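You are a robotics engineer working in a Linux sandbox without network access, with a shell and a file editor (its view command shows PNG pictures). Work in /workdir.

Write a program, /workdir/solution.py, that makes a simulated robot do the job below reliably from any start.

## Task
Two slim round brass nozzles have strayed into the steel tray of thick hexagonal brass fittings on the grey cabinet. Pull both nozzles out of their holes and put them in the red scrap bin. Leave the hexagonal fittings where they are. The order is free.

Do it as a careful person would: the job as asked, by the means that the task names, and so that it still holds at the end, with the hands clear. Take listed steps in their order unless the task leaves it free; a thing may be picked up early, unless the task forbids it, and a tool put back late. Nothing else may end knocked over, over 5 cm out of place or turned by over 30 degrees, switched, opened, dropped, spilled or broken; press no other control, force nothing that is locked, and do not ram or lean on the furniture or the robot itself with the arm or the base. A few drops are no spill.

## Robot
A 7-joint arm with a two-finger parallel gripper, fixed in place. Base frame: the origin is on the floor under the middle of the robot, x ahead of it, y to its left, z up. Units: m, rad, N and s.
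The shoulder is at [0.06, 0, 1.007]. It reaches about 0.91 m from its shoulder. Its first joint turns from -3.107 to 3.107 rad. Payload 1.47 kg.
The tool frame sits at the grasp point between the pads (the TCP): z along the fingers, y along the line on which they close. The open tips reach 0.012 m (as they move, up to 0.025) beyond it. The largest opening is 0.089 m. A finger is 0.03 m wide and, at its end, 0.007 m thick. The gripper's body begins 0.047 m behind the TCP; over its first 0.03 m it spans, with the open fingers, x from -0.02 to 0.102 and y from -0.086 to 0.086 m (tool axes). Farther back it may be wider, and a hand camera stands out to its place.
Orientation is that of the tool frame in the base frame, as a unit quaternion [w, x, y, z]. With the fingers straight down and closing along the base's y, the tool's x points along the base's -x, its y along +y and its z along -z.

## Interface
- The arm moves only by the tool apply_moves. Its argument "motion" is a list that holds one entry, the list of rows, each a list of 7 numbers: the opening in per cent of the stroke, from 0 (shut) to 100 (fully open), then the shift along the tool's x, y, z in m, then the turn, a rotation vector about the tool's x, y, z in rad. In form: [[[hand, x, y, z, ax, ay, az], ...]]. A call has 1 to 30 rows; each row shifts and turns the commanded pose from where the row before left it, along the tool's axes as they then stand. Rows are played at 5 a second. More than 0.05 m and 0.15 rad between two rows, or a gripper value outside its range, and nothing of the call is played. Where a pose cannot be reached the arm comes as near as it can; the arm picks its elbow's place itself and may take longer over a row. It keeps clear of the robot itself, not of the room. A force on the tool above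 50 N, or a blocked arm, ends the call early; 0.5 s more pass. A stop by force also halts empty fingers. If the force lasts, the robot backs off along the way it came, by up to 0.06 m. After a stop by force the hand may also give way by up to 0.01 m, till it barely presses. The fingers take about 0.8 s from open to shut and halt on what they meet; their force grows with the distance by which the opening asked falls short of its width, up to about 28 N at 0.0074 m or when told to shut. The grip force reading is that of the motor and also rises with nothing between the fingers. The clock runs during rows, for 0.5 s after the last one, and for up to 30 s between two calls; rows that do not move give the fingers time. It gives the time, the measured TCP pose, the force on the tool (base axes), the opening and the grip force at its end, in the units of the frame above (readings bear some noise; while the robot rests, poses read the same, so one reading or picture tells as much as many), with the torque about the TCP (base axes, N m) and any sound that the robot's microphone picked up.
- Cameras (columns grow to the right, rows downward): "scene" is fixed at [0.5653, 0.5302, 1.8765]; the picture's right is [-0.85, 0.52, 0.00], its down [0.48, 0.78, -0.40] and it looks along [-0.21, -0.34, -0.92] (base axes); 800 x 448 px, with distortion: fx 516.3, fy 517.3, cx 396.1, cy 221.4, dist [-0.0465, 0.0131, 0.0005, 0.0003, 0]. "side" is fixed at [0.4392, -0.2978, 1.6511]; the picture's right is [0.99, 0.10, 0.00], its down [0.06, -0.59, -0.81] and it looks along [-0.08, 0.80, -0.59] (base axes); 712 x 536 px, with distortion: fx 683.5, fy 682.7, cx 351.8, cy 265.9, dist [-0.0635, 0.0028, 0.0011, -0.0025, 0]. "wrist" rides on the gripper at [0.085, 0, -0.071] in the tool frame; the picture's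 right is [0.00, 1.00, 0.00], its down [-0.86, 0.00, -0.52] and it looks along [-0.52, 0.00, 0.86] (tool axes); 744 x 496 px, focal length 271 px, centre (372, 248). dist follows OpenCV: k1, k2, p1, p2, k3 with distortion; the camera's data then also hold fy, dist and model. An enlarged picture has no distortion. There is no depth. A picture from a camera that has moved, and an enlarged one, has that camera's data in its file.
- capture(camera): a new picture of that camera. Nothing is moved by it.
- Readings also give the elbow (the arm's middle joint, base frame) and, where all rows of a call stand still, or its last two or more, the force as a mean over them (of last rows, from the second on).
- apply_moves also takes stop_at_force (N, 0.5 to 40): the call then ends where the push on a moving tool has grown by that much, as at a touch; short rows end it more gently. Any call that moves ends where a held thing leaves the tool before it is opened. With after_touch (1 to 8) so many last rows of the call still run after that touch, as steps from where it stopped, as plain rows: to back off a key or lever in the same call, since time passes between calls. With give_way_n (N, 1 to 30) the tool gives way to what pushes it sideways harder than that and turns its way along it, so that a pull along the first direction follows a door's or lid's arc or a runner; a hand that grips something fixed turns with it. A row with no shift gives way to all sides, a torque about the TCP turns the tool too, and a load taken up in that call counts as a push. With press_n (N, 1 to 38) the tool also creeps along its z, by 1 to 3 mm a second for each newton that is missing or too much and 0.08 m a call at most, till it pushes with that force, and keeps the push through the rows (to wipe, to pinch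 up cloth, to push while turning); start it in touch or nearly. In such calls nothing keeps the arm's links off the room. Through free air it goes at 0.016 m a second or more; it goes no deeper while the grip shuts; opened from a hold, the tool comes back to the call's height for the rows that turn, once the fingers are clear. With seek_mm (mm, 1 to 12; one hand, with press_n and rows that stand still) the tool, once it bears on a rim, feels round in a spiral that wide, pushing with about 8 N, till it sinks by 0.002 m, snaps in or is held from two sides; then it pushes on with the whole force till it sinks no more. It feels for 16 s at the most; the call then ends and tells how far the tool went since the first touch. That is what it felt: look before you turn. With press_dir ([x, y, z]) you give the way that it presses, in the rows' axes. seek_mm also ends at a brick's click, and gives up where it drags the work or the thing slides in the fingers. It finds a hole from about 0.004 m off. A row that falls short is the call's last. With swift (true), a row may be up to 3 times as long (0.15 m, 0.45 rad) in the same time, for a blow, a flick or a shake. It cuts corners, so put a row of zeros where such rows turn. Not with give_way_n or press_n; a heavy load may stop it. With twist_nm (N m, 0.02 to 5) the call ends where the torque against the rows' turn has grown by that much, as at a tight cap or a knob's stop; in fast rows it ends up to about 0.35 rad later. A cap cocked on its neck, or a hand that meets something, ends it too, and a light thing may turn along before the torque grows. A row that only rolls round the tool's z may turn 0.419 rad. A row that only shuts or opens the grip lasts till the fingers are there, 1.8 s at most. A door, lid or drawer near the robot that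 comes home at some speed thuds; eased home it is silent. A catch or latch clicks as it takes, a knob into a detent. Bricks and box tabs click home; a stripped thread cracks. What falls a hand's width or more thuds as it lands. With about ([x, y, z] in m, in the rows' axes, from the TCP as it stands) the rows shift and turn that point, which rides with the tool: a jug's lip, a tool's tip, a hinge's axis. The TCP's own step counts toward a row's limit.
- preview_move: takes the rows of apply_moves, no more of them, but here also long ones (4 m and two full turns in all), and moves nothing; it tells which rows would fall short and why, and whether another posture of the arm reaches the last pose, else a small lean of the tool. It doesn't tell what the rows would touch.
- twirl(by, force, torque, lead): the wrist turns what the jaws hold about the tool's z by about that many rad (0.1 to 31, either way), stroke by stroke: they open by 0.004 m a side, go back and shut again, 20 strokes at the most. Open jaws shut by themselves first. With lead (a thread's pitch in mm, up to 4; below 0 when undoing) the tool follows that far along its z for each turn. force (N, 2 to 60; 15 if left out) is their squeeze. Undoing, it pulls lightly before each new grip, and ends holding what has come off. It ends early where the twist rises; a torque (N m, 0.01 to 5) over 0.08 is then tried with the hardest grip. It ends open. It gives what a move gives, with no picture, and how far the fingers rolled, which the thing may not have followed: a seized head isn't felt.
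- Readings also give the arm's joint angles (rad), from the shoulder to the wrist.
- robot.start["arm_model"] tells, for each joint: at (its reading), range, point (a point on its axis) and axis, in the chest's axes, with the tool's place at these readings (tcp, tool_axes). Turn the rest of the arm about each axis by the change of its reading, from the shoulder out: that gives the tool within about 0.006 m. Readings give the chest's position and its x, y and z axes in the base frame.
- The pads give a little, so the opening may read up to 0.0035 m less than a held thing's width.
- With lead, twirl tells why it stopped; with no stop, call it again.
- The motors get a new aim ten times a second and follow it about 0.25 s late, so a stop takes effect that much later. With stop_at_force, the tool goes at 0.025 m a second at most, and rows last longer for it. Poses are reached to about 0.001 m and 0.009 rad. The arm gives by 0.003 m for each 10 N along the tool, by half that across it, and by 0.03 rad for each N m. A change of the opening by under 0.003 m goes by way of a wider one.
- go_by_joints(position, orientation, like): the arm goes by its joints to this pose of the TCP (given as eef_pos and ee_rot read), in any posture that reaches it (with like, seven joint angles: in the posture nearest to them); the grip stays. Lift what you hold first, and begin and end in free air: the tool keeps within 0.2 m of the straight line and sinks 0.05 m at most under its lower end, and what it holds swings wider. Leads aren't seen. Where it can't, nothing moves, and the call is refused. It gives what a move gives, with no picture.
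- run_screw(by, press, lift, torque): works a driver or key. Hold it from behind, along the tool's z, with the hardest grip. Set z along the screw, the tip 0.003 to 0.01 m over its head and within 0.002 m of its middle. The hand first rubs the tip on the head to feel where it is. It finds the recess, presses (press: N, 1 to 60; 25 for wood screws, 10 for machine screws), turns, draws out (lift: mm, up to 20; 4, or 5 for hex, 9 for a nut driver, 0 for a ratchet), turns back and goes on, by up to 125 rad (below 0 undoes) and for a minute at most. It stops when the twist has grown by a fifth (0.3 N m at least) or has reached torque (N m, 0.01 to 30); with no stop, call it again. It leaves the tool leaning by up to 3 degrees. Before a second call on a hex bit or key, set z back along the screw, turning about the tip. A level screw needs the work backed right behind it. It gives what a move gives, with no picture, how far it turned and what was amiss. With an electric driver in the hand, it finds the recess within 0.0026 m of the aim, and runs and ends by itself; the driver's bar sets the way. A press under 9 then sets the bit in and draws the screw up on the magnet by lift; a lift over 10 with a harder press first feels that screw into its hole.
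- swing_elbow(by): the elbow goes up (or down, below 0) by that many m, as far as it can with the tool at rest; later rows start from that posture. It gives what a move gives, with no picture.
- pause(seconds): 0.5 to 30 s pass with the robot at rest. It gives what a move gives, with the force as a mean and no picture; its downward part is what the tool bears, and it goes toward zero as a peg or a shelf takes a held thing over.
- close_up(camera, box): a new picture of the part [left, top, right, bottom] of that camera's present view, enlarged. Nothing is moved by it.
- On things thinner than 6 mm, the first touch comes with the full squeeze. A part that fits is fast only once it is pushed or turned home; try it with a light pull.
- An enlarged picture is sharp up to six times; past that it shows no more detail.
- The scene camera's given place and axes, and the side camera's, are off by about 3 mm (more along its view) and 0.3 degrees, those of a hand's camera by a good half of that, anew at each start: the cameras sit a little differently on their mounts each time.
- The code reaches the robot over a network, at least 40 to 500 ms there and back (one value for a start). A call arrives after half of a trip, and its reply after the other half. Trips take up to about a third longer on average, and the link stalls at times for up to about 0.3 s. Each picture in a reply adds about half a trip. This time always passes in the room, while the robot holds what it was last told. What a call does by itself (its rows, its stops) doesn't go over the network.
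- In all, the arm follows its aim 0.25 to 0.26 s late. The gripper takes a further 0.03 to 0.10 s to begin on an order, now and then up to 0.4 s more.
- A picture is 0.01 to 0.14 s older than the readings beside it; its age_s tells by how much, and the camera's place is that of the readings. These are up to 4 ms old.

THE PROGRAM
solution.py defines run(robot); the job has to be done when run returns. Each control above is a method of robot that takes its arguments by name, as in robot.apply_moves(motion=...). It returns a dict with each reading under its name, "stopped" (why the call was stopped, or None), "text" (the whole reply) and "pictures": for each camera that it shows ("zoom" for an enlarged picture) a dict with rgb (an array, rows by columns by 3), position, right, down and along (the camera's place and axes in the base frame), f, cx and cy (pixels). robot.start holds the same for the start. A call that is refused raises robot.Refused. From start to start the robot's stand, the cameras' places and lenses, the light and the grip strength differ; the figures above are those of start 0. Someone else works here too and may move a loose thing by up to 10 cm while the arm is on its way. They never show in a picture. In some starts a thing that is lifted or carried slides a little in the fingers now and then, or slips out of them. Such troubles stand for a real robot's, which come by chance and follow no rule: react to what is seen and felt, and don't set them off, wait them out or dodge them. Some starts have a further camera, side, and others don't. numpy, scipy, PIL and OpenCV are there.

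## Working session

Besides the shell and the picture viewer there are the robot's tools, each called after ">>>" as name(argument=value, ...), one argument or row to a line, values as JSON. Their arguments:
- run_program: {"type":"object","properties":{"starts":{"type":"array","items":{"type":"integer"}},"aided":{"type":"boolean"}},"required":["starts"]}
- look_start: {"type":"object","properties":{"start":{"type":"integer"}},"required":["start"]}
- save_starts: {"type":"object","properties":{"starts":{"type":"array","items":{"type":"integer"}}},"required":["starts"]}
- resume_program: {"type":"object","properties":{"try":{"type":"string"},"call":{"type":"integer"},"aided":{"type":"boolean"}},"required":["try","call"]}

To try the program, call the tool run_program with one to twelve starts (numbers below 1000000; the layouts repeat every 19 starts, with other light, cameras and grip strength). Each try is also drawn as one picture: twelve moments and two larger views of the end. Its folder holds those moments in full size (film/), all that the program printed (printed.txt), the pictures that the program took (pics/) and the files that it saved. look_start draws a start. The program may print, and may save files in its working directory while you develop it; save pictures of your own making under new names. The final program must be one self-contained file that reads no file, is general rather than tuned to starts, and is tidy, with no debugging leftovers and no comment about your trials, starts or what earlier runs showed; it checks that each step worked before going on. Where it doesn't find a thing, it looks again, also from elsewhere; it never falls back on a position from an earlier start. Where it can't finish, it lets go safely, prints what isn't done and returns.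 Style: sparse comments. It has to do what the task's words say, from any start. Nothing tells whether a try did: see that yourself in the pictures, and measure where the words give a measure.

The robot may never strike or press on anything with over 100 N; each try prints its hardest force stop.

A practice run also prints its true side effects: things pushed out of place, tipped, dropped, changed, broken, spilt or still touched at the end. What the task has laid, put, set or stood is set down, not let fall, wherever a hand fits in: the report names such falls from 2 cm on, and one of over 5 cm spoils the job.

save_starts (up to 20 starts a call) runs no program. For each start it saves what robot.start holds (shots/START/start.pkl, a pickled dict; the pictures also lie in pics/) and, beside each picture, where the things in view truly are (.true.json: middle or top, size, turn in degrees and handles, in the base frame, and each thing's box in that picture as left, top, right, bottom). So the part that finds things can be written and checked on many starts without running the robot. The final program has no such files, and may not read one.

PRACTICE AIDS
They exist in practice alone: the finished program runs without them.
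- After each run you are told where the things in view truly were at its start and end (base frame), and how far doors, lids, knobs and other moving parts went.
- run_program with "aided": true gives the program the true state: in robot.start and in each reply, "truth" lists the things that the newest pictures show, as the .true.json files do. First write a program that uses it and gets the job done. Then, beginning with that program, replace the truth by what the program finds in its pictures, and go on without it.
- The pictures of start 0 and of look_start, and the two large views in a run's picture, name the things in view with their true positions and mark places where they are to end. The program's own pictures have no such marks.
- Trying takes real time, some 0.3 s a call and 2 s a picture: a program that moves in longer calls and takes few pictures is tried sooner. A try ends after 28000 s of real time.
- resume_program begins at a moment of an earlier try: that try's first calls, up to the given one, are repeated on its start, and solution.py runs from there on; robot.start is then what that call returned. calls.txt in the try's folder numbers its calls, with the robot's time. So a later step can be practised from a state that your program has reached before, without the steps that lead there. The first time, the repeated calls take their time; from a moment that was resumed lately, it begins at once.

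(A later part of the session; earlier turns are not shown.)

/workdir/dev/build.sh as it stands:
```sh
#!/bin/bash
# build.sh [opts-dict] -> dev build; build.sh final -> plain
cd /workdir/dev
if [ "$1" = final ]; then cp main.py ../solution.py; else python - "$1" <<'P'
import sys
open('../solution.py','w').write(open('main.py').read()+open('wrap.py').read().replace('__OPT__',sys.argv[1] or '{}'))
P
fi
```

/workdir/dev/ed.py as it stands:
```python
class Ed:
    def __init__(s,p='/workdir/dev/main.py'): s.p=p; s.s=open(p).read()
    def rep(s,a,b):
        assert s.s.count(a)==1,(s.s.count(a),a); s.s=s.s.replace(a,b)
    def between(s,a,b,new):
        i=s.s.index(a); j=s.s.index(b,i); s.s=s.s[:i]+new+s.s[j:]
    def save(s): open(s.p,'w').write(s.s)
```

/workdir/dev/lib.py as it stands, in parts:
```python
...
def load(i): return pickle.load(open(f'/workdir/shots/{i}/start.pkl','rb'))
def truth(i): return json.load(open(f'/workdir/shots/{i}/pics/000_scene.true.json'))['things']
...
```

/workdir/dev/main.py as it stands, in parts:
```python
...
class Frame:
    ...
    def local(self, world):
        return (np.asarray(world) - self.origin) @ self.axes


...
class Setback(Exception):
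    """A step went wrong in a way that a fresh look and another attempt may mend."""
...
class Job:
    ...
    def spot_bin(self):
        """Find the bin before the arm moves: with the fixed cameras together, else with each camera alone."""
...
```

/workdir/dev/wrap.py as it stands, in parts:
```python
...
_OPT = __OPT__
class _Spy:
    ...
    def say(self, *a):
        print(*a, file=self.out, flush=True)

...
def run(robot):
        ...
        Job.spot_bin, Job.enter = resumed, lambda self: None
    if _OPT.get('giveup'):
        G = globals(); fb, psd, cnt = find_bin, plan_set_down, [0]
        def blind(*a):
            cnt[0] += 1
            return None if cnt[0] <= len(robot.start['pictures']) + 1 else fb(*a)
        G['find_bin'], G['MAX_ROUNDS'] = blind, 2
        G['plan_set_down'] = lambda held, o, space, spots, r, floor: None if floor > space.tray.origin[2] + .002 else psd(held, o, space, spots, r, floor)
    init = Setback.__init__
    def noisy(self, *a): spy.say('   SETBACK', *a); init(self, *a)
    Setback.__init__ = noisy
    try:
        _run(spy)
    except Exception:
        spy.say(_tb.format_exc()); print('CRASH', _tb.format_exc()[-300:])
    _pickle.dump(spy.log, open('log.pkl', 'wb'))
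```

```bash
cd /workdir/dev; cat > t_start.py <<'P'
import sys,pickle,glob,json,warnings
from main import *
from lib import load,truth
warnings.simplefilter('error')
class R:
    def __init__(s,st): s.start=st; s.n=0
    def capture(s,camera): s.n+=1; return {'pictures':{camera:s.start['pictures'][camera]}}
for i in range(300+int(sys.argv[1]),360,2):
    st=load(i); has='side' in st['pictures']; st['pictures'].pop('side',None)
    j=Job(R(st)); 
    try: j.spot_bin()
    except Setback: print(i,'NOT FOUND'); continue
    t=[x for x in truth(i) if 'bin' in x['name']]
    err=(j.bin.origin-np.array(t[0]['centre'])+[0,0,.0625]) if t else np.zeros(3)
    p=j.bin.local(st['eef_pos']); el=j.bin.local(st['elbow'])
    print(i,int(has),'err %.3f %.3f yaw %.0f'%(np.hypot(*err[:2]),err[2],np.degrees(j.bin.yaw)),'tcp',p.round(2),'elb',el.round(2),'q',np.round(st['joint angles'],1),flush=True)
P
(python t_start.py 0 > f0.txt &  python t_start.py 1 > f1.txt; wait); sort -n f0.txt f1.txt | tr -s ' '
```

```text
300 1 err 0.007 0.000 yaw 405 tcp [-0.35 0.04 0.32] elb [-0.69 0.07 0.33] q [ 1.1 -0.5 -0.3 1.5 -0.2 2.1 -2.4]
301 1 err 0.001 0.009 yaw 45 tcp [-0.44 0.03 0.31] elb [-0.75 0.13 0.31] q [ 1.1 -0.5 -0.4 1.5 -0.3 2.1 -2.6]
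302 1 err 0.006 -0.000 yaw 45 tcp [-0.34 0.01 0.32] elb [-0.67 0.03 0.33] q [ 1.1 -0.5 -0.3 1.5 -0.2 2.1 -2.4]
303 1 err 0.002 0.017 yaw 45 tcp [-0.34 0.23 0.3 ] elb [-0.64 0.06 0.32] q [ 1.3 -0.3 0. 1.4 0. 2.1 -1.8]
304 1 err 0.006 0.011 yaw 46 tcp [-0.34 0.38 0.31] elb [-0.55 0.1 0.33] q [ 2. -0.3 -0.2 1.4 -0.1 2. -1.4]
305 1 err 0.002 0.020 yaw 45 tcp [-0.38 0.33 0.3 ] elb [-0.63 0.11 0.32] q [ 1.4 -0.3 0.1 1.4 0. 2. -1.6]
306 1 err 0.002 0.006 yaw 44 tcp [-0.42 0.37 0.31] elb [-0.68 0.15 0.33] q [ 1.4 -0.3 0. 1.4 0. 2. -1.7]
307 1 err 0.016 0.009 yaw 45 tcp [-0.4 -0.11 0.31] elb [-0.68 -0.09 0.27] q [ 1.7 -0.8 -0.6 1.4 -0.6 2.3 -2.3]
308 1 err 0.005 0.014 yaw 45 tcp [-0.24 -0.08 0.25] elb [-0.59 0.07 0.32] q [ 1.3 -0.3 -0.8 1.5 -0.3 1.9 -2.7]
309 1 err 0.008 0.009 yaw 405 tcp [-0.36 0.02 0.31] elb [-0.68 0.05 0.31] q [ 1.4 -0.6 -0.5 1.5 -0.3 2.2 -2.4]
310 1 err 0.006 0.007 yaw 45 tcp [-0.4 0.36 0.31] elb [-0.69 0.16 0.33] q [ 1.4 -0.3 0. 1.4 0. 2. -1.7]
311 1 err 0.008 0.018 yaw 405 tcp [-0.34 0.02 0.3 ] elb [-0.68 0.05 0.31] q [ 1.1 -0.4 -0.3 1.5 -0.1 2.1 -2.4]
312 1 err 0.002 0.020 yaw 405 tcp [-0.31 0.03 0.3 ] elb [-0.64 0.05 0.3 ] q [ 1.3 -0.5 -0.4 1.5 -0.3 2.1 -2.4]
313 1 err 0.004 0.011 yaw 45 tcp [-0.33 0.16 0.31] elb [-0.67 0.12 0.32] q [ 0.9 -0.4 0. 1.5 0. 2.1 -2.2]
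314 1 err 0.005 0.002 yaw 45 tcp [-0.48 -0.02 0.31] elb [-0.49 0.26 0.28] q [-1.7 -0.8 0.6 1.4 0.6 2.3 2.3]
315 1 err 0.008 0.016 yaw 45 tcp [-0.37 0.29 0.3 ] elb [-0.62 0.05 0.32] q [ 1.6 -0.3 0. 1.4 0. 2. -1.6]
316 1 err 0.005 0.005 yaw 405 tcp [-0.44 -0.07 0.31] elb [-0.43 0.19 0.26] q [-1.9 -0.9 0.5 1.4 0.6 2.4 2.1]
317 1 err 0.003 0.021 yaw 45 tcp [-0.38 0.27 0.3 ] elb [-0.7 0.16 0.31] q [ 1.1 -0.4 0. 1.4 0. 2.1 -2. ]
318 1 err 0.005 0.034 yaw 44 tcp [-0.33 0.11 0.33] elb [-0.62 0.06 0.31] q [ 1. -0.2 -0. 1.1 -0. 2.2 -2.2]
319 1 err 0.004 0.027 yaw 45 tcp [-0.34 0.06 0.29] elb [-0.68 0.09 0.3 ] q [ 1.1 -0.4 -0.3 1.5 -0.1 2.1 -2.4]
320 1 err 0.007 0.011 yaw 45 tcp [-0.41 0.37 0.31] elb [-0.68 0.15 0.33] q [ 1.4 -0.3 0. 1.4 0. 2. -1.7]
321 1 err 0.007 0.023 yaw 45 tcp [-0.36 -0. 0.29] elb [-0.69 0.03 0.3 ] q [ 1.2 -0.5 -0.4 1.5 -0.2 2.1 -2.4]
322 1 err 0.006 0.011 yaw 45 tcp [-0.33 0.16 0.35] elb [-0.61 0.07 0.33] q [ 1.1 -0.2 0. 1.1 0. 2.2 -2.1]
323 1 err 0.006 0.011 yaw 45 tcp [-0.34 0.37 0.3 ] elb [-0.57 0.12 0.32] q [ 1.5 -0.3 0.1 1.4 0. 2. -1.5]
324 1 err 0.007 0.008 yaw 45 tcp [-0.41 -0.05 0.33] elb [-0.68 0. 0.29] q [ 1.6 -0.7 -0.6 1.3 -0.5 2.3 -2.4]
325 1 err 0.006 0.020 yaw 45 tcp [-0.4 0.33 0.32] elb [-0.68 0.17 0.32] q [ 1.2 -0.2 0.1 1.2 0. 2.2 -1.8]
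326 1 err 0.004 0.016 yaw 45 tcp [-0.4 -0.08 0.3 ] elb [-0.7 -0.02 0.29] q [ 1.4 -0.6 -0.5 1.5 -0.4 2.2 -2.4]
327 1 err 0.007 0.016 yaw 45 tcp [-0.34 0.38 0.3 ] elb [-0.55 0.11 0.32] q [ 1.9 -0.3 -0.2 1.4 -0. 2. -1.4]
328 1 err 0.004 0.012 yaw 45 tcp [-0.32 0.2 0.31] elb [-0.65 0.12 0.32] q [ 1. -0.4 0. 1.4 0. 2.1 -2.1]
329 1 err 0.006 -0.009 yaw 45 tcp [-0.41 0.38 0.32] elb [-0.68 0.16 0.34] q [ 1.4 -0.3 0.1 1.4 0. 2. -1.7]
330 1 err 0.001 0.021 yaw 45 tcp [-0.26 0.17 0.3 ] elb [-0.59 0.08 0.32] q [ 1. -0.1 0. 1.2 0. 2. -2.1]
331 1 err 0.005 0.017 yaw 405 tcp [-0.33 -0.01 0.25] elb [-0.68 0.08 0.29] q [ 1. -0.6 -0.4 1.7 -0.3 2. -2.6]
332 1 err 0.003 0.023 yaw 45 tcp [-0.34 0.08 0.34] elb [-0.64 0.11 0.31] q [ 1.1 -0.3 -0.3 1.2 -0.1 2.2 -2.4]
333 1 err 0.006 0.010 yaw 45 tcp [-0.37 0.24 0.31] elb [-0.71 0.16 0.32] q [ 1. -0.4 0. 1.4 0. 2.1 -2.1]
334 1 err 0.004 0.007 yaw 405 tcp [-0.37 -0.05 0.35] elb [-0.66 0.02 0.32] q [ 1.3 -0.4 -0.5 1.3 -0.3 2.2 -2.5]
335 1 err 0.017 0.031 yaw 45 tcp [-0.42 -0.07 0.29] elb [-0.71 -0. 0.26] q [ 1.4 -0.7 -0.6 1.5 -0.5 2.3 -2.5]
336 1 err 0.011 0.012 yaw 45 tcp [-0.37 0.24 0.34] elb [-0.67 0.17 0.33] q [ 1. -0.3 0. 1.2 0. 2.2 -2.2]
337 1 err 0.003 0.023 yaw 45 tcp [-0.27 0.22 0.29] elb [-0.59 0.09 0.32] q [ 1.1 -0.1 0.1 1.2 0. 2. -2. ]
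338 1 err 0.012 0.013 yaw 45 tcp [-0.33 0.06 0.3 ] elb [-0.67 0.09 0.31] q [ 1.1 -0.4 -0.3 1.5 -0.1 2.1 -2.4]
339 1 err 0.008 0.024 yaw 405 tcp [-0.47 -0.01 0.29] elb [-0.76 0.05 0.26] q [ 1.5 -0.7 -0.6 1.4 -0.5 2.3 -2.4]
340 1 err 0.004 0.014 yaw 45 tcp [-0.46 -0.15 0.25] elb [-0.43 0.17 0.25] q [-1.7 -0.9 0.6 1.7 0.5 2.2 2.1]
341 1 err 0.008 0.005 yaw 45 tcp [-0.46 -0.14 0.26] elb [-0.42 0.18 0.26] q [-1.7 -0.9 0.6 1.7 0.5 2.2 2.1]
342 1 err 0.007 0.013 yaw 45 tcp [-0.3 0.04 0.3 ] elb [-0.63 0.07 0.31] q [ 1.2 -0.5 -0.4 1.5 -0.2 2.1 -2.4]
343 1 err 0.003 0.018 yaw 45 tcp [-0.38 -0.02 0.25] elb [-0.73 0.08 0.29] q [ 1. -0.6 -0.4 1.7 -0.3 2. -2.6]
344 1 err 0.007 0.010 yaw 45 tcp [-0.5 -0.04 0.34] elb [-0.51 0.22 0.29] q [-1.8 -0.6 0.6 1.2 0.5 2.4 2.3]
345 1 err 0.004 0.020 yaw 45 tcp [-0.29 0.08 0.34] elb [-0.6 0.08 0.32] q [ 0.7 -0.2 0.1 1.1 0. 2.2 -2.4]
346 1 err 0.006 0.017 yaw 405 tcp [-0.29 0.06 0.3 ] elb [-0.63 0.08 0.31] q [ 1.1 -0.5 -0.3 1.5 -0.2 2.1 -2.4]
347 1 err 0.008 0.016 yaw 406 tcp [-0.38 -0.01 0.25] elb [-0.73 0.08 0.29] q [ 1. -0.6 -0.4 1.7 -0.3 2. -2.6]
348 1 err 0.001 -0.008 yaw 46 tcp [-0.37 0.23 0.32] elb [-0.71 0.18 0.35] q [ 0.9 -0.4 0. 1.5 0. 2.1 -2.2]
349 1 err 0.005 -0.010 yaw 45 tcp [-0.42 0.34 0.35] elb [-0.48 0.06 0.32] q [ 0.4 0.6 2.3 1.1 -0.6 2.3 -0.8]
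350 1 err 0.009 0.018 yaw 45 tcp [-0.3 0.04 0.34] elb [-0.6 0.09 0.32] q [ 1.2 -0.4 -0.4 1.3 -0.2 2.2 -2.5]
351 1 err 0.006 0.010 yaw 45 tcp [-0.38 -0.02 0.25] elb [-0.72 0.08 0.3 ] q [ 1. -0.6 -0.4 1.7 -0.3 2. -2.6]
352 1 err 0.016 0.007 yaw 45 tcp [-0.38 0.32 0.31] elb [-0.68 0.15 0.33] q [ 1.3 -0.3 0. 1.4 0. 2.1 -1.8]
353 1 err 0.002 0.023 yaw 45 tcp [-0.28 -0.1 0.24] elb [-0.64 -0.03 0.29] q [ 1.7 -0.5 -0.9 1.5 -0.4 2. -2.5]
354 1 err 0.004 -0.000 yaw 45 tcp [-0.4 -0.03 0.32] elb [-0.71 0.05 0.31] q [ 1.2 -0.6 -0.5 1.5 -0.3 2.2 -2.5]
355 1 err 0.010 0.007 yaw 45 tcp [-0.45 0. 0.33] elb [-0.73 0.05 0.29] q [ 1.6 -0.7 -0.6 1.3 -0.5 2.3 -2.4]
356 1 err 0.001 0.021 yaw 45 tcp [-0.26 0.08 0.3 ] elb [-0.61 0.08 0.32] q [ 0.8 -0.2 0. 1.3 0. 2. -2.3]
357 1 err 0.006 0.008 yaw 405 tcp [-0.38 -0.02 0.26] elb [-0.72 0.08 0.3 ] q [ 1. -0.6 -0.4 1.7 -0.3 2. -2.6]
358 1 err 0.009 0.016 yaw 46 tcp [-0.39 0.33 0.3 ] elb [-0.69 0.16 0.32] q [ 1.3 -0.3 0. 1.4 0. 2.1 -1.8]
359 1 err 0.007 0.017 yaw 45 tcp [-0.35 0.26 0.3 ] elb [-0.63 0.06 0.32] q [ 1.3 -0.3 0.1 1.4 0. 2. -1.7]Exception ignored in: <_io.FileIO name='/workdir/shots/301/start.pkl' mode='rb' closefd=True>
Traceback (most recent call last):
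  File "/workdir/dev/lib.py", line 2, in load
    def load(i): return pickle.load(open(f'/workdir/shots/{i}/start.pkl','rb'))
ResourceWarning: unclosed file <_io.BufferedReader name='/workdir/shots/301/start.pkl'>
Exception ignored in: <_io.FileIO name='/workdir/shots/300/start.pkl' mode='rb' closefd=True>
Traceback (most recent call last):
  File "/workdir/dev/lib.py", line 2, in load
    def load(i): return pickle.load(open(f'/workdir/shots/{i}/start.pkl','rb'))
ResourceWarning: unclosed file <_io.BufferedReader name='/workdir/shots/300/start.pkl'>
Exception ignored in: <_io.FileIO name='/workdir/shots/301/pics/000_scene.true.json' mode='rb' closefd=True>
Traceback (most recent call last):
  File "/workdir/dev/lib.py", line 3, in truth
    def truth(i): return json.load(open(f'/workdir/shots/{i}/pics/000_scene.true.json'))['things']
ResourceWarning: unclosed file <_io.TextIOWrapper name='/workdir/shots/301/pics/000_scene.true.json' mode='r' encoding='UTF-8'>
Exception ignored in: <_io.FileIO name='/workdir/shots/303/start.pkl' mode='rb' closefd=True>
Traceback (most recent call last):
  File "/workdir/dev/lib.py", line 2, in load
    def load(i): return pickle.load(open(f'/workdir/shots/{i}/start.pkl','rb'))
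ResourceWarning: unclosed file <_io.BufferedReader name='/workdir/shots/303/start.pkl'>
Exception ignored in: <_io.FileIO name='/workdir/shots/300/pics/000_scene.true.json' mode='rb' closefd=True>
Traceback (most recent call last):
  File "/workdir/dev/lib.py", line 3, in truth
    def truth(i): return json.load(open(f'/workdir/shots/{i}/pics/000_scene.true.json'))['things']
ResourceWarning: unclosed file <_io.TextIOWrapper name='/workdir/shots/300/pics/000_scene.true.json' mode='r' encoding='UTF-8'>
Exception ignored in: <_io.FileIO name='/workdir/shots/302/start.pkl' mode='rb' closefd=True>
Traceback (most recent call last):
  File "/workdir/dev/lib.py", line 2, in load
    def load(i): return pickle.load(open(f'/workdir/shots/{i}/start.pkl','rb'))
ResourceWarning: unclosed file <_io.BufferedReader name='/workdir/shots/302/start.pkl'>
Exception ignored in: <_io.FileIO name='/workdir/shots/303/pics/000_scene.true.json' mode='rb' closefd=True>
Traceback (most recent call last):
  File "/workdir/dev/lib.py", line 3, in truth
    def truth(i): return json.load(open(f'/workdir/shots/{i}/pics/000_scene.true.json'))['things']
ResourceWarning: unclosed file <_io.TextIOWrapper name='/workdir/shots/303/pics/000_scene.true.json' mode='r' encoding='UTF-8'>
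Exception ignored in: <_io.FileIO name='/workdir/shots/305/start.pkl' mode='rb' closefd=True>
Traceback (most recent call last):
  File "/workdir/dev/lib.py", line 2, in load
    def load(i): return pickle.load(open(f'/workdir/shots/{i}/start.pkl','rb'))
ResourceWarning: unclosed file <_io.BufferedReader name='/workdir/shots/305/start.pkl'>
Exception ignored in: <_io.FileIO name='/workdir/shots/302/pics/000_scene.true.json' mode='rb' closefd=True>
Traceback (most recent call last):
  File "/workdir/dev/lib.py", line 3, in truth
    def truth(i): return json.load(open(f'/workdir/shots/{i}/pics/000_scene.true.json'))['things']
ResourceWarning: unclosed file <_io.TextIOWrapper name='/workdir/shots/302/pics/000_scene.true.json' mode='r' encoding='UTF-8'>
Exception ignored in: <_io.FileIO name='/workdir/shots/304/start.pkl' mode='rb' closefd=True>
Traceback (most recent call last):
  File "/workdir/dev/lib.py", line 2, in load
    def load(i): return pickle.load(open(f'/workdir/shots/{i}/start.pkl','rb'))
ResourceWarning: unclosed file <_io.BufferedReader name='/workdir/shots/304/start.pkl'>
Exception ignored in: <_io.FileIO name='/workdir/shots/305/pics/000_scene.true.json' mode='rb' closefd=True>
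Traceback (most recent call last):
  File "/workdir/dev/lib.py", line 3, in truth
    def truth(i): return json.load(open(f'/workdir/shots/{i}/pics/000_scene.true.json'))['things']
ResourceWarning: unclosed file <_io.TextIOWrapper name='/workdir/shots/305/pics/000_scene.true.json' mode='r' encoding='UTF-8'>
Exception ignored in: <_io.FileIO name='/workdir/shots/307/start.pkl' mode='rb' closefd=True>
Traceback (most recent call last):
  File "/workdir/dev/lib.py", line 2, in load
    def load(i): return pickle.load(open(f'/workdir/shots/{i}/start.pkl','rb'))
ResourceWarning: unclosed file <_io.BufferedReader name='/workdir/shots/307/start.pkl'>
Exception ignored in: <_io.FileIO name='/workdir/shots/304/pics/000_scene.true.json' mode='rb' closefd=True>
Traceback (most recent call last):
  File "/workdir/dev/lib.py", line 3, in truth
    def truth(i): return json.load(open(f'/workdir/shots/{i}/pics/000_scene.true.json'))['things']
ResourceWarning: unclosed file <_io.TextIOWrapper name='/workdir/shots/304/pics/000_scene.true.json' mode='r' encoding='UTF-8'>
Exception ignored in: <_io.FileIO name='/workdir/shots/306/start.pkl' mode='rb' closefd=True>
Traceback (most recent call last):
  File "/workdir/dev/lib.py", line 2, in load
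    def load(i): return pickle.load(open(f'/workdir/shots/{i}/start.pkl','rb'))
ResourceWarning: unclosed file <_io.BufferedReader name='/workdir/shots/306/start.pkl'>
Exception ignored in: <_io.FileIO name='/workdir/shots/307/pics/000_scene.true.json' mode='rb' closefd=True>
Traceback (most recent call last):
  File "/workdir/dev/lib.py", line 3, in truth
    def truth(i): return json.load(open(f'/workdir/shots/{i}/pics/000_scene.true.json'))['things']
ResourceWarning: unclosed file <_io.TextIOWrapper name='/workdir/shots/307/pics/000_scene.true.json' mode='r' encoding='UTF-8'>
Exception ignored in: <_io.FileIO name='/workdir/shots/309/start.pkl' mode='rb' closefd=True>
Traceback (most recent call last):
  File "/workdir/dev/lib.py", line 2, in load
    def load(i): return pickle.load(open(f'/workdir/shots/{i}/start.pkl','rb'))
ResourceWarning: unclosed file <_io.BufferedReader name='/workdir/shots/309/start.pkl'>
Exception ignored in: <_io.FileIO name='/workdir/shots/306/pics/000_scene.true.json' mode='rb' closefd=True>
Traceback (most recent call last):
  File "/workdir/dev/lib.py", line 3, in truth
    def truth(i): return json.load(open(f'/workdir/shots/{i}/pics/000_scene.true.json'))['things']
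ResourceWarning: unclosed file <_io.TextIOWrapper name='/workdir/shots/306/pics/000_scene.true.json' mode='r' encoding='UTF-8'>
Exception ignored in: <_io.FileIO name='/workdir/shots/308/start.pkl' mode='rb' closefd=True>
Traceback (most recent call last):
  File "/workdir/dev/lib.py", line 2, in load
    def load(i): return pickle.load(open(f'/workdir/shots/{i}/start.pkl','rb'))
ResourceWarning: unclosed file <_io.BufferedReader name='/workdir/shots/308/start.pkl'>
Exception ignored in: <_io.FileIO name='/workdir/shots/309/pics/000_scene.true.json' mode='rb' closefd=True>
Traceback (most recent call last):
  File "/workdir/dev/lib.py", line 3, in truth
    def truth(i): return json.load(open(f'/workdir/shots/{i}/pics/000_scene.true.json'))['things']
ResourceWarning: unclosed file <_io.TextIOWrapper name='/workdir/shots/309/pics/000_scene.true.json' mode='r' encoding='UTF-8'>
Exception ignored in: <_io.FileIO name='/workdir/shots/311/start.pkl' mode='rb' closefd=True>
Traceback (most recent call last):
  File "/workdir/dev/lib.py", line 2, in load
    def load(i): return pickle.load(open(f'/workdir/shots/{i}/start.pkl','rb'))
ResourceWarning: unclosed file <_io.BufferedReader name='/workdir/shots/311/start.pkl'>
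Exception ignored in: <_io.FileIO name='/workdir/shots/308/pics/000_scene.true.json' mode='rb' closefd=True>
Traceback (most recent call last):
  File "/workdir/dev/lib.py", line 3, in truth
    def truth(i): return json.load(open(f'/workdir/shots/{i}/pics/000_scene.true.json'))['things']
ResourceWarning: unclosed file <_io.TextIOWrapper name='/workdir/shots/308/pics/000_scene.true.json' mode='r' encoding='UTF-8'>
Exception ignored in: <_io.FileIO name='/workdir/shots/310/start.pkl' mode='rb' closefd=True>
Traceback (most recent call last):
  File "/workdir/dev/lib.py", line 2, in load
    def load(i): return pickle.load(open(f'/workdir/shots/{i}/start.pkl','rb'))
ResourceWarning: unclosed file <_io.BufferedReader name='/workdir/shots/310/start.pkl'>
Exception ignored in: <_io.FileIO name='/workdir/shots/311/pics/000_scene.true.json' mode='rb' closefd=True>
Traceback (most recent call last):
  File "/workdir/dev/lib.py", line 3, in truth
    def truth(i): return json.load(open(f'/workdir/shots/{i}/pics/000_scene.true.json'))['things']
ResourceWarning: unclosed file <_io.TextIOWrapper name='/workdir/shots/311/pics/000_scene.true.json' mode='r' encoding='UTF-8'>
Exception ignored in: <_io.FileIO name='/workdir/shots/313/start.pkl' mode='rb' closefd=True>
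Traceback (most recent call last):
  File "/workdir/dev/lib.py", line 2, in load
    def load(i): return pickle.load(open(f'/workdir/shots/{i}/start.pkl','rb'))
ResourceWarning: unclosed file <_io.BufferedReader name='/workdir/shots/313/start.pkl'>
Exception ignored in: <_io.FileIO name='/workdir/shots/310/pics/000_scene.true.json' mode='rb' closefd=True>
Traceback (most recent call last):
  File "/workdir/dev/lib.py", line 3, in truth
    def truth(i): return json.load(open(f'/workdir/shots/{i}/pics/000_scene.true.json'))['things']
ResourceWarning: unclosed file <_io.TextIOWrapper name='/workdir/shots/310/pics/000_scene.true.json' mode='r' encoding='UTF-8'>
Exception ignored in: <_io.FileIO name='/workdir/shots/312/start.pkl' mode='rb' closefd=True>
Traceback (most recent call last):
  File "/workdir/dev/lib.py", line 2, in load
    def load(i): return pickle.load(open(f'/workdir/shots/{i}/start.pkl','rb'))
ResourceWarning: unclosed file <_io.BufferedReader name='/workdir/shots/312/start.pkl'>
Exception ignored in: <_io.FileIO name='/workdir/shots/313/pics/000_scene.true.json' mode='rb' closefd=True>
Traceback (most recent call last):
  File "/workdir/dev/lib.py", line 3, in truth
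    def truth(i): return json.load(open(f'/workdir/shots/{i}/pics/000_scene.true.json'))['things']
ResourceWarning: unclosed file <_io.TextIOWrapper name='/workdir/shots/313/pics/000_scene.true.json' mode='r' encoding='UTF-8'>
Exception ignored in: <_io.FileIO name='/workdir/shots/315/start.pkl' mode='rb' closefd=True>
Traceback (most recent call last):
  File "/workdir/dev/lib.py", line 2, in load
    def load(i): return pickle.load(open(f'/workdir/shots/{i}/start.pkl','rb'))
ResourceWarning: unclosed file <_io.BufferedReader name='/workdir/shots/315/start.pkl'>
Exception ignored in: <_io.FileIO name='/workdir/shots/312/pics/000_scene.true.json' mode='rb' closefd=True>
Traceback (most recent call last):
  File "/workdir/dev/lib.py", line 3, in truth
    def truth(i): return json.load(open(f'/workdir/shots/{i}/pics/000_scene.true.json'))['things']
ResourceWarning: unclosed file <_io.TextIOWrapper name='/workdir/shots/312/pics/000_scene.true.json' mode='r' encoding='UTF-8'>
Exception ignored in: <_io.FileIO name='/workdir/shots/314/start.pkl' mode='rb' closefd=True>
Traceback (most recent call last):
  File "/workdir/dev/lib.py", line 2, in load
    def load(i): return pickle.load(open(f'/workdir/shots/{i}/start.pkl','rb'))
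ResourceWarning: unclosed file <_io.BufferedReader name='/workdir/shots/314/start.pkl'>
Exception ignored in: <_io.FileIO name='/workdir/shots/315/pics/000_scene.true.json' mode='rb' closefd=True>
Traceback (most recent call last):
  File "/workdir/dev/lib.py", line 3, in truth
    def truth(i): return json.load(open(f'/workdir/shots/{i}/pics/000_scene.true.json'))['things']
ResourceWarning: unclosed file <_io.TextIOWrapper name='/workdir/shots/315/pics/000_scene.true.json' mode='r' encoding='UTF-8'>
Exception ignored in: <_io.FileIO name='/workdir/shots/317/start.pkl' mode='rb' closefd=True>
< truncated lines 157-448 >
...in load
    def load(i): return pickle.load(open(f'/workdir/shots/{i}/start.pkl','rb'))
ResourceWarning: unclosed file <_io.BufferedReader name='/workdir/shots/344/start.pkl'>
Exception ignored in: <_io.FileIO name='/workdir/shots/345/pics/000_scene.true.json' mode='rb' closefd=True>
Traceback (most recent call last):
  File "/workdir/dev/lib.py", line 3, in truth
    def truth(i): return json.load(open(f'/workdir/shots/{i}/pics/000_scene.true.json'))['things']
ResourceWarning: unclosed file <_io.TextIOWrapper name='/workdir/shots/345/pics/000_scene.true.json' mode='r' encoding='UTF-8'>
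Exception ignored in: <_io.FileIO name='/workdir/shots/347/start.pkl' mode='rb' closefd=True>
Traceback (most recent call last):
  File "/workdir/dev/lib.py", line 2, in load
    def load(i): return pickle.load(open(f'/workdir/shots/{i}/start.pkl','rb'))
ResourceWarning: unclosed file <_io.BufferedReader name='/workdir/shots/347/start.pkl'>
Exception ignored in: <_io.FileIO name='/workdir/shots/344/pics/000_scene.true.json' mode='rb' closefd=True>
Traceback (most recent call last):
  File "/workdir/dev/lib.py", line 3, in truth
    def truth(i): return json.load(open(f'/workdir/shots/{i}/pics/000_scene.true.json'))['things']
ResourceWarning: unclosed file <_io.TextIOWrapper name='/workdir/shots/344/pics/000_scene.true.json' mode='r' encoding='UTF-8'>
Exception ignored in: <_io.FileIO name='/workdir/shots/346/start.pkl' mode='rb' closefd=True>
Traceback (most recent call last):
  File "/workdir/dev/lib.py", line 2, in load
    def load(i): return pickle.load(open(f'/workdir/shots/{i}/start.pkl','rb'))
ResourceWarning: unclosed file <_io.BufferedReader name='/workdir/shots/346/start.pkl'>
Exception ignored in: <_io.FileIO name='/workdir/shots/347/pics/000_scene.true.json' mode='rb' closefd=True>
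Traceback (most recent call last):
  File "/workdir/dev/lib.py", line 3, in truth
    def truth(i): return json.load(open(f'/workdir/shots/{i}/pics/000_scene.true.json'))['things']
ResourceWarning: unclosed file <_io.TextIOWrapper name='/workdir/shots/347/pics/000_scene.true.json' mode='r' encoding='UTF-8'>
Exception ignored in: <_io.FileIO name='/workdir/shots/349/start.pkl' mode='rb' closefd=True>
Traceback (most recent call last):
  File "/workdir/dev/lib.py", line 2, in load
    def load(i): return pickle.load(open(f'/workdir/shots/{i}/start.pkl','rb'))
ResourceWarning: unclosed file <_io.BufferedReader name='/workdir/shots/349/start.pkl'>
Exception ignored in: <_io.FileIO name='/workdir/shots/346/pics/000_scene.true.json' mode='rb' closefd=True>
Traceback (most recent call last):
  File "/workdir/dev/lib.py", line 3, in truth
    def truth(i): return json.load(open(f'/workdir/shots/{i}/pics/000_scene.true.json'))['things']
ResourceWarning: unclosed file <_io.TextIOWrapper name='/workdir/shots/346/pics/000_scene.true.json' mode='r' encoding='UTF-8'>
Exception ignored in: <_io.FileIO name='/workdir/shots/348/start.pkl' mode='rb' closefd=True>
Traceback (most recent call last):
  File "/workdir/dev/lib.py", line 2, in load
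    def load(i): return pickle.load(open(f'/workdir/shots/{i}/start.pkl','rb'))
ResourceWarning: unclosed file <_io.BufferedReader name='/workdir/shots/348/start.pkl'>
Exception ignored in: <_io.FileIO name='/workdir/shots/349/pics/000_scene.true.json' mode='rb' closefd=True>
Traceback (most recent call last):
  File "/workdir/dev/lib.py", line 3, in truth
    def truth(i): return json.load(open(f'/workdir/shots/{i}/pics/000_scene.true.json'))['things']
ResourceWarning: unclosed file <_io.TextIOWrapper name='/workdir/shots/349/pics/000_scene.true.json' mode='r' encoding='UTF-8'>
Exception ignored in: <_io.FileIO name='/workdir/shots/351/start.pkl' mode='rb' closefd=True>
Traceback (most recent call last):
  File "/workdir/dev/lib.py", line 2, in load
    def load(i): return pickle.load(open(f'/workdir/shots/{i}/start.pkl','rb'))
ResourceWarning: unclosed file <_io.BufferedReader name='/workdir/shots/351/start.pkl'>
Exception ignored in: <_io.FileIO name='/workdir/shots/348/pics/000_scene.true.json' mode='rb' closefd=True>
Traceback (most recent call last):
  File "/workdir/dev/lib.py", line 3, in truth
    def truth(i): return json.load(open(f'/workdir/shots/{i}/pics/000_scene.true.json'))['things']
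ResourceWarning: unclosed file <_io.TextIOWrapper name='/workdir/shots/348/pics/000_scene.true.json' mode='r' encoding='UTF-8'>
Exception ignored in: <_io.FileIO name='/workdir/shots/350/start.pkl' mode='rb' closefd=True>
Traceback (most recent call last):
  File "/workdir/dev/lib.py", line 2, in load
    def load(i): return pickle.load(open(f'/workdir/shots/{i}/start.pkl','rb'))
ResourceWarning: unclosed file <_io.BufferedReader name='/workdir/shots/350/start.pkl'>
Exception ignored in: <_io.FileIO name='/workdir/shots/351/pics/000_scene.true.json' mode='rb' closefd=True>
Traceback (most recent call last):
  File "/workdir/dev/lib.py", line 3, in truth
    def truth(i): return json.load(open(f'/workdir/shots/{i}/pics/000_scene.true.json'))['things']
ResourceWarning: unclosed file <_io.TextIOWrapper name='/workdir/shots/351/pics/000_scene.true.json' mode='r' encoding='UTF-8'>
Exception ignored in: <_io.FileIO name='/workdir/shots/353/start.pkl' mode='rb' closefd=True>
Traceback (most recent call last):
  File "/workdir/dev/lib.py", line 2, in load
    def load(i): return pickle.load(open(f'/workdir/shots/{i}/start.pkl','rb'))
ResourceWarning: unclosed file <_io.BufferedReader name='/workdir/shots/353/start.pkl'>
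Exception ignored in: <_io.FileIO name='/workdir/shots/350/pics/000_scene.true.json' mode='rb' closefd=True>
Traceback (most recent call last):
  File "/workdir/dev/lib.py", line 3, in truth
    def truth(i): return json.load(open(f'/workdir/shots/{i}/pics/000_scene.true.json'))['things']
ResourceWarning: unclosed file <_io.TextIOWrapper name='/workdir/shots/350/pics/000_scene.true.json' mode='r' encoding='UTF-8'>
Exception ignored in: <_io.FileIO name='/workdir/shots/352/start.pkl' mode='rb' closefd=True>
Traceback (most recent call last):
  File "/workdir/dev/lib.py", line 2, in load
    def load(i): return pickle.load(open(f'/workdir/shots/{i}/start.pkl','rb'))
ResourceWarning: unclosed file <_io.BufferedReader name='/workdir/shots/352/start.pkl'>
Exception ignored in: <_io.FileIO name='/workdir/shots/353/pics/000_scene.true.json' mode='rb' closefd=True>
Traceback (most recent call last):
  File "/workdir/dev/lib.py", line 3, in truth
    def truth(i): return json.load(open(f'/workdir/shots/{i}/pics/000_scene.true.json'))['things']
ResourceWarning: unclosed file <_io.TextIOWrapper name='/workdir/shots/353/pics/000_scene.true.json' mode='r' encoding='UTF-8'>
Exception ignored in: <_io.FileIO name='/workdir/shots/355/start.pkl' mode='rb' closefd=True>
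Traceback (most recent call last):
  File "/workdir/dev/lib.py", line 2, in load
    def load(i): return pickle.load(open(f'/workdir/shots/{i}/start.pkl','rb'))
ResourceWarning: unclosed file <_io.BufferedReader name='/workdir/shots/355/start.pkl'>
Exception ignored in: <_io.FileIO name='/workdir/shots/352/pics/000_scene.true.json' mode='rb' closefd=True>
Traceback (most recent call last):
  File "/workdir/dev/lib.py", line 3, in truth
    def truth(i): return json.load(open(f'/workdir/shots/{i}/pics/000_scene.true.json'))['things']
ResourceWarning: unclosed file <_io.TextIOWrapper name='/workdir/shots/352/pics/000_scene.true.json' mode='r' encoding='UTF-8'>
Exception ignored in: <_io.FileIO name='/workdir/shots/354/start.pkl' mode='rb' closefd=True>
Traceback (most recent call last):
  File "/workdir/dev/lib.py", line 2, in load
    def load(i): return pickle.load(open(f'/workdir/shots/{i}/start.pkl','rb'))
ResourceWarning: unclosed file <_io.BufferedReader name='/workdir/shots/354/start.pkl'>
Exception ignored in: <_io.FileIO name='/workdir/shots/355/pics/000_scene.true.json' mode='rb' closefd=True>
Traceback (most recent call last):
  File "/workdir/dev/lib.py", line 3, in truth
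    def truth(i): return json.load(open(f'/workdir/shots/{i}/pics/000_scene.true.json'))['things']
ResourceWarning: unclosed file <_io.TextIOWrapper name='/workdir/shots/355/pics/000_scene.true.json' mode='r' encoding='UTF-8'>
Exception ignored in: <_io.FileIO name='/workdir/shots/357/start.pkl' mode='rb' closefd=True>
Traceback (most recent call last):
  File "/workdir/dev/lib.py", line 2, in load
    def load(i): return pickle.load(open(f'/workdir/shots/{i}/start.pkl','rb'))
ResourceWarning: unclosed file <_io.BufferedReader name='/workdir/shots/357/start.pkl'>
Exception ignored in: <_io.FileIO name='/workdir/shots/354/pics/000_scene.true.json' mode='rb' closefd=True>
Traceback (most recent call last):
  File "/workdir/dev/lib.py", line 3, in truth
    def truth(i): return json.load(open(f'/workdir/shots/{i}/pics/000_scene.true.json'))['things']
ResourceWarning: unclosed file <_io.TextIOWrapper name='/workdir/shots/354/pics/000_scene.true.json' mode='r' encoding='UTF-8'>
Exception ignored in: <_io.FileIO name='/workdir/shots/356/start.pkl' mode='rb' closefd=True>
Traceback (most recent call last):
  File "/workdir/dev/lib.py", line 2, in load
    def load(i): return pickle.load(open(f'/workdir/shots/{i}/start.pkl','rb'))
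ResourceWarning: unclosed file <_io.BufferedReader name='/workdir/shots/356/start.pkl'>
Exception ignored in: <_io.FileIO name='/workdir/shots/357/pics/000_scene.true.json' mode='rb' closefd=True>
Traceback (most recent call last):
  File "/workdir/dev/lib.py", line 3, in truth
    def truth(i): return json.load(open(f'/workdir/shots/{i}/pics/000_scene.true.json'))['things']
ResourceWarning: unclosed file <_io.TextIOWrapper name='/workdir/shots/357/pics/000_scene.true.json' mode='r' encoding='UTF-8'>
Exception ignored in: <_io.FileIO name='/workdir/shots/359/start.pkl' mode='rb' closefd=True>
Traceback (most recent call last):
  File "/workdir/dev/lib.py", line 2, in load
    def load(i): return pickle.load(open(f'/workdir/shots/{i}/start.pkl','rb'))
ResourceWarning: unclosed file <_io.BufferedReader name='/workdir/shots/359/start.pkl'>
Exception ignored in: <_io.FileIO name='/workdir/shots/356/pics/000_scene.true.json' mode='rb' closefd=True>
Traceback (most recent call last):
  File "/workdir/dev/lib.py", line 3, in truth
    def truth(i): return json.load(open(f'/workdir/shots/{i}/pics/000_scene.true.json'))['things']
ResourceWarning: unclosed file <_io.TextIOWrapper name='/workdir/shots/356/pics/000_scene.true.json' mode='r' encoding='UTF-8'>
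Exception ignored in: <_io.FileIO name='/workdir/shots/358/start.pkl' mode='rb' closefd=True>
Traceback (most recent call last):
  File "/workdir/dev/lib.py", line 2, in load
    def load(i): return pickle.load(open(f'/workdir/shots/{i}/start.pkl','rb'))
ResourceWarning: unclosed file <_io.BufferedReader name='/workdir/shots/358/start.pkl'>
Exception ignored in: <_io.FileIO name='/workdir/shots/359/pics/000_scene.true.json' mode='rb' closefd=True>
Traceback (most recent call last):
  File "/workdir/dev/lib.py", line 3, in truth
    def truth(i): return json.load(open(f'/workdir/shots/{i}/pics/000_scene.true.json'))['things']
ResourceWarning: unclosed file <_io.TextIOWrapper name='/workdir/shots/359/pics/000_scene.true.json' mode='r' encoding='UTF-8'>
Exception ignored in: <_io.FileIO name='/workdir/shots/358/pics/000_scene.true.json' mode='rb' closefd=True>
Traceback (most recent call last):
  File "/workdir/dev/lib.py", line 3, in truth
    def truth(i): return json.load(open(f'/workdir/shots/{i}/pics/000_scene.true.json'))['things']
ResourceWarning: unclosed file <_io.TextIOWrapper name='/workdir/shots/358/pics/000_scene.true.json' mode='r' encoding='UTF-8'>
```

```bash
cd /workdir/dev; sed -i "s/^warnings.simplefilter('error')/warnings.simplefilter('error',RuntimeWarning)/" t_start.py; python - <<'P'
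from ed import Ed
e=Ed('/workdir/dev/wrap.py')
e.rep("    init = Setback.__init__\n","""    if _OPT.get('noside'): spy.start['pictures'].pop('side', None)
    import warnings; warnings.showwarning = lambda m, c, f, l, *a: spy.say('   WARN', m, l)
    init = Setback.__init__
""")
e.save()
P
./build.sh "{'noside':1}"
```

```text
(no output)
```

>>> run_program(
  starts=[318,335,314,316,340,349,308,353,304,330,307,329],
  aided=true,
)

```text
start 318: the program ran to its end; ended at 330 s after 143 calls; force stops 0; side effects: none; picture: runs/037_start318/film.png
truly, at the start (base frame, m): brass nozzle middle [0.461, 0.536, 0.979], turned -135.0 degrees; scrap bin middle [0.543, 0.373, 1.028], turned -45.0 degrees; brass nozzle middle [0.383, 0.457, 0.979], turned -135.0 degrees
truly, at the end (base frame, m): brass nozzle middle [0.519, 0.351, 0.995], turned -134.0 degrees; scrap bin middle [0.543, 0.373, 1.028], turned -45.0 degrees; brass nozzle middle [0.566, 0.397, 0.981], turned -48.0 degrees
Setback: the nozzle slipped out of the fingers
Setback: the nozzle slipped out of the fingers
Setback: the nozzle slipped out of the fingers
Both nozzles are in the scrap bin.

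start 335: the program ran to its end; ended at 139 s after 68 calls; force stops 0; side effects: none; picture: runs/037_start335/film.png
truly, at the start (base frame, m): brass nozzle middle [0.496, 0.501, 0.979], turned -135.0 degrees; scrap bin middle [0.578, 0.338, 1.028], turned -45.0 degrees; brass nozzle middle [0.418, 0.422, 0.979], turned -135.0 degrees
truly, at the end (base frame, m): brass nozzle middle [0.603, 0.364, 0.995], turned -135.0 degrees; scrap bin middle [0.578, 0.338, 1.028], turned -45.0 degrees; brass nozzle middle [0.558, 0.32, 0.995], turned -135.0 degrees
Both nozzles are in the scrap bin.

start 314: the program ran to its end; ended at 179 s after 90 calls; force stops 0; side effects: none; picture: runs/037_start314/film.png
truly, at the start (base frame, m): brass nozzle middle [0.567, 0.501, 0.979], turned -135.0 degrees; scrap bin middle [0.649, 0.338, 1.028], turned -45.0 degrees; brass nozzle middle [0.489, 0.422, 0.979], turned -135.0 degrees
truly, at the end (base frame, m): brass nozzle middle [0.669, 0.359, 0.995], turned -150.0 degrees; scrap bin middle [0.649, 0.338, 1.028], turned -45.0 degrees; brass nozzle middle [0.633, 0.322, 0.995], turned -136.0 degrees
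Setback: the nozzle slipped out of the fingers
Both nozzles are in the scrap bin.

start 316: the program ran to its end; ended at 142 s after 72 calls; force stops 0; side effects: none; picture: runs/037_start316/film.png
truly, at the start (base frame, m): brass nozzle middle [0.496, 0.501, 0.979], turned -135.0 degrees; scrap bin middle [0.578, 0.338, 1.028], turned -45.0 degrees; brass nozzle middle [0.418, 0.422, 0.979], turned -135.0 degrees
truly, at the end (base frame, m): brass nozzle middle [0.603, 0.365, 0.995], turned -133.0 degrees; scrap bin middle [0.578, 0.338, 1.028], turned -45.0 degrees; brass nozzle middle [0.56, 0.319, 0.995], turned -144.0 degrees
Both nozzles are in the scrap bin.

start 340: the program ran to its end; ended at 159 s after 70 calls; force stops 0; side effects: none; picture: runs/037_start340/film.png
truly, at the start (base frame, m): brass nozzle middle [0.461, 0.536, 0.979], turned -135.0 degrees; scrap bin middle [0.543, 0.373, 1.028], turned -45.0 degrees; brass nozzle middle [0.383, 0.457, 0.979], turned -135.0 degrees
truly, at the end (base frame, m): brass nozzle middle [0.566, 0.398, 0.995], turned -136.0 degrees; scrap bin middle [0.543, 0.373, 1.028], turned -45.0 degrees; brass nozzle middle [0.525, 0.356, 0.995], turned -135.0 degrees
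Both nozzles are in the scrap bin.

start 349: the program ran to its end; ended at 163 s after 73 calls; force stops 0; side effects: none; picture: runs/037_start349/film.png
truly, at the start (base frame, m): brass nozzle middle [0.461, 0.536, 0.979], turned -135.0 degrees; scrap bin middle [0.543, 0.373, 1.028], turned -45.0 degrees; brass nozzle middle [0.382, 0.458, 0.979], turned -135.0 degrees
truly, at the end (base frame, m): brass nozzle middle [0.567, 0.399, 0.995], turned -134.0 degrees; scrap bin middle [0.543, 0.373, 1.028], turned -45.0 degrees; brass nozzle middle [0.52, 0.35, 0.995], turned -143.0 degrees
Both nozzles are in the scrap bin.

start 308: the program ran to its end; ended at 542 s after 245 calls; force stops 0; side effects: none; picture: runs/037_start308/film.png
truly, at the start (base frame, m): brass nozzle middle [0.461, 0.465, 0.979], turned -135.0 degrees; scrap bin middle [0.543, 0.303, 1.028], turned -45.0 degrees; brass nozzle middle [0.383, 0.387, 0.979], turned -135.0 degrees; reject lid switch plunger middle [0.76, 0.04, 0.987], slid to -0.0 (shut 0.0, open 0.008)
truly, at the end (base frame, m): brass nozzle middle [0.52, 0.279, 0.995], turned -128.0 degrees; scrap bin middle [0.544, 0.302, 1.028], turned -46.0 degrees; brass nozzle middle [0.563, 0.326, 0.981], turned -54.0 degrees
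truly, parts that move: reject lid switch plunger slides from 0 (shut) to 8 (open) mm: -0 at the start, -0 to -0 on the way, -0 at the end
Setback: the nozzle slipped out of the fingers
Setback: the nozzle slipped out of the fingers
Setback: the nozzle slipped out of the fingers
Setback: the nozzle slipped out of the fingers
Both nozzles are in the scrap bin.

start 353: the program ran to its end; ended at 147 s after 74 calls; force stops 0; side effects: none; picture: runs/037_start353/film.png
truly, at the start (base frame, m): brass nozzle middle [0.461, 0.536, 0.979], turned -135.0 degrees; scrap bin middle [0.543, 0.373, 1.028], turned -45.0 degrees; brass nozzle middle [0.383, 0.457, 0.979], turned -135.0 degrees; reject lid switch plunger middle [0.76, 0.111, 0.987], slid to -0.0 (shut 0.0, open 0.008)
truly, at the end (base frame, m): brass nozzle middle [0.567, 0.397, 0.995], turned -135.0 degrees; scrap bin middle [0.543, 0.373, 1.028], turned -45.0 degrees; brass nozzle middle [0.525, 0.355, 0.995], turned -135.0 degrees
truly, parts that move: reject lid switch plunger slides from 0 (shut) to 8 (open) mm: -0 at the start, -0 to -0 on the way, -0 at the end
Both nozzles are in the scrap bin.

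start 304: the program ran to its end; ended at 149 s after 71 calls; force stops 0; side effects: none; picture: runs/037_start304/film.png
truly, at the start (base frame, m): brass nozzle middle [0.461, 0.465, 0.979], turned -135.0 degrees; scrap bin middle [0.543, 0.303, 1.028], turned -45.0 degrees; brass nozzle middle [0.382, 0.387, 0.979], turned -135.0 degrees
truly, at the end (base frame, m): brass nozzle middle [0.543, 0.3, 0.989], turned -179.0 degrees; scrap bin middle [0.543, 0.303, 1.028], turned -45.0 degrees; brass nozzle middle [0.516, 0.278, 0.995], turned -134.0 degrees
Both nozzles are in the scrap bin.

start 330: the program ran to its end; ended at 152 s after 68 calls; force stops 0; side effects: none; picture: runs/037_start330/film.png
truly, at the start (base frame, m): brass nozzle middle [0.461, 0.536, 0.979], turned -135.0 degrees; scrap bin middle [0.543, 0.373, 1.028], turned -45.0 degrees; brass nozzle middle [0.382, 0.458, 0.979], turned -135.0 degrees
truly, at the end (base frame, m): brass nozzle middle [0.565, 0.398, 0.995], turned -149.0 degrees; scrap bin middle [0.543, 0.373, 1.028], turned -45.0 degrees; brass nozzle middle [0.524, 0.355, 0.995], turned -142.0 degrees
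Both nozzles are in the scrap bin.

start 307: the program ran to its end; ended at 144 s after 69 calls; force stops 0; side effects: none; picture: runs/037_start307/film.png
truly, at the start (base frame, m): brass nozzle middle [0.461, 0.536, 0.979], turned -135.0 degrees; scrap bin middle [0.543, 0.373, 1.028], turned -45.0 degrees; brass nozzle middle [0.382, 0.458, 0.979], turned -135.0 degrees
truly, at the end (base frame, m): brass nozzle middle [0.541, 0.373, 0.995], turned -134.0 degrees; scrap bin middle [0.543, 0.373, 1.028], turned -45.0 degrees; brass nozzle middle [0.519, 0.351, 0.995], turned -135.0 degrees
Both nozzles are in the scrap bin.

start 329: the program ran to its end; ended at 144 s after 73 calls; force stops 0; side effects: none; picture: runs/037_start329/film.png
truly, at the start (base frame, m): brass nozzle middle [0.567, 0.501, 0.979], turned -135.0 degrees; scrap bin middle [0.649, 0.338, 1.028], turned -45.0 degrees; brass nozzle middle [0.489, 0.422, 0.979], turned -135.0 degrees
truly, at the end (base frame, m): brass nozzle middle [0.637, 0.326, 0.995], turned -143.0 degrees; scrap bin middle [0.649, 0.338, 1.028], turned -45.0 degrees; brass nozzle middle [0.601, 0.293, 0.981], turned -46.0 degrees
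Both nozzles are in the scrap bin.
```

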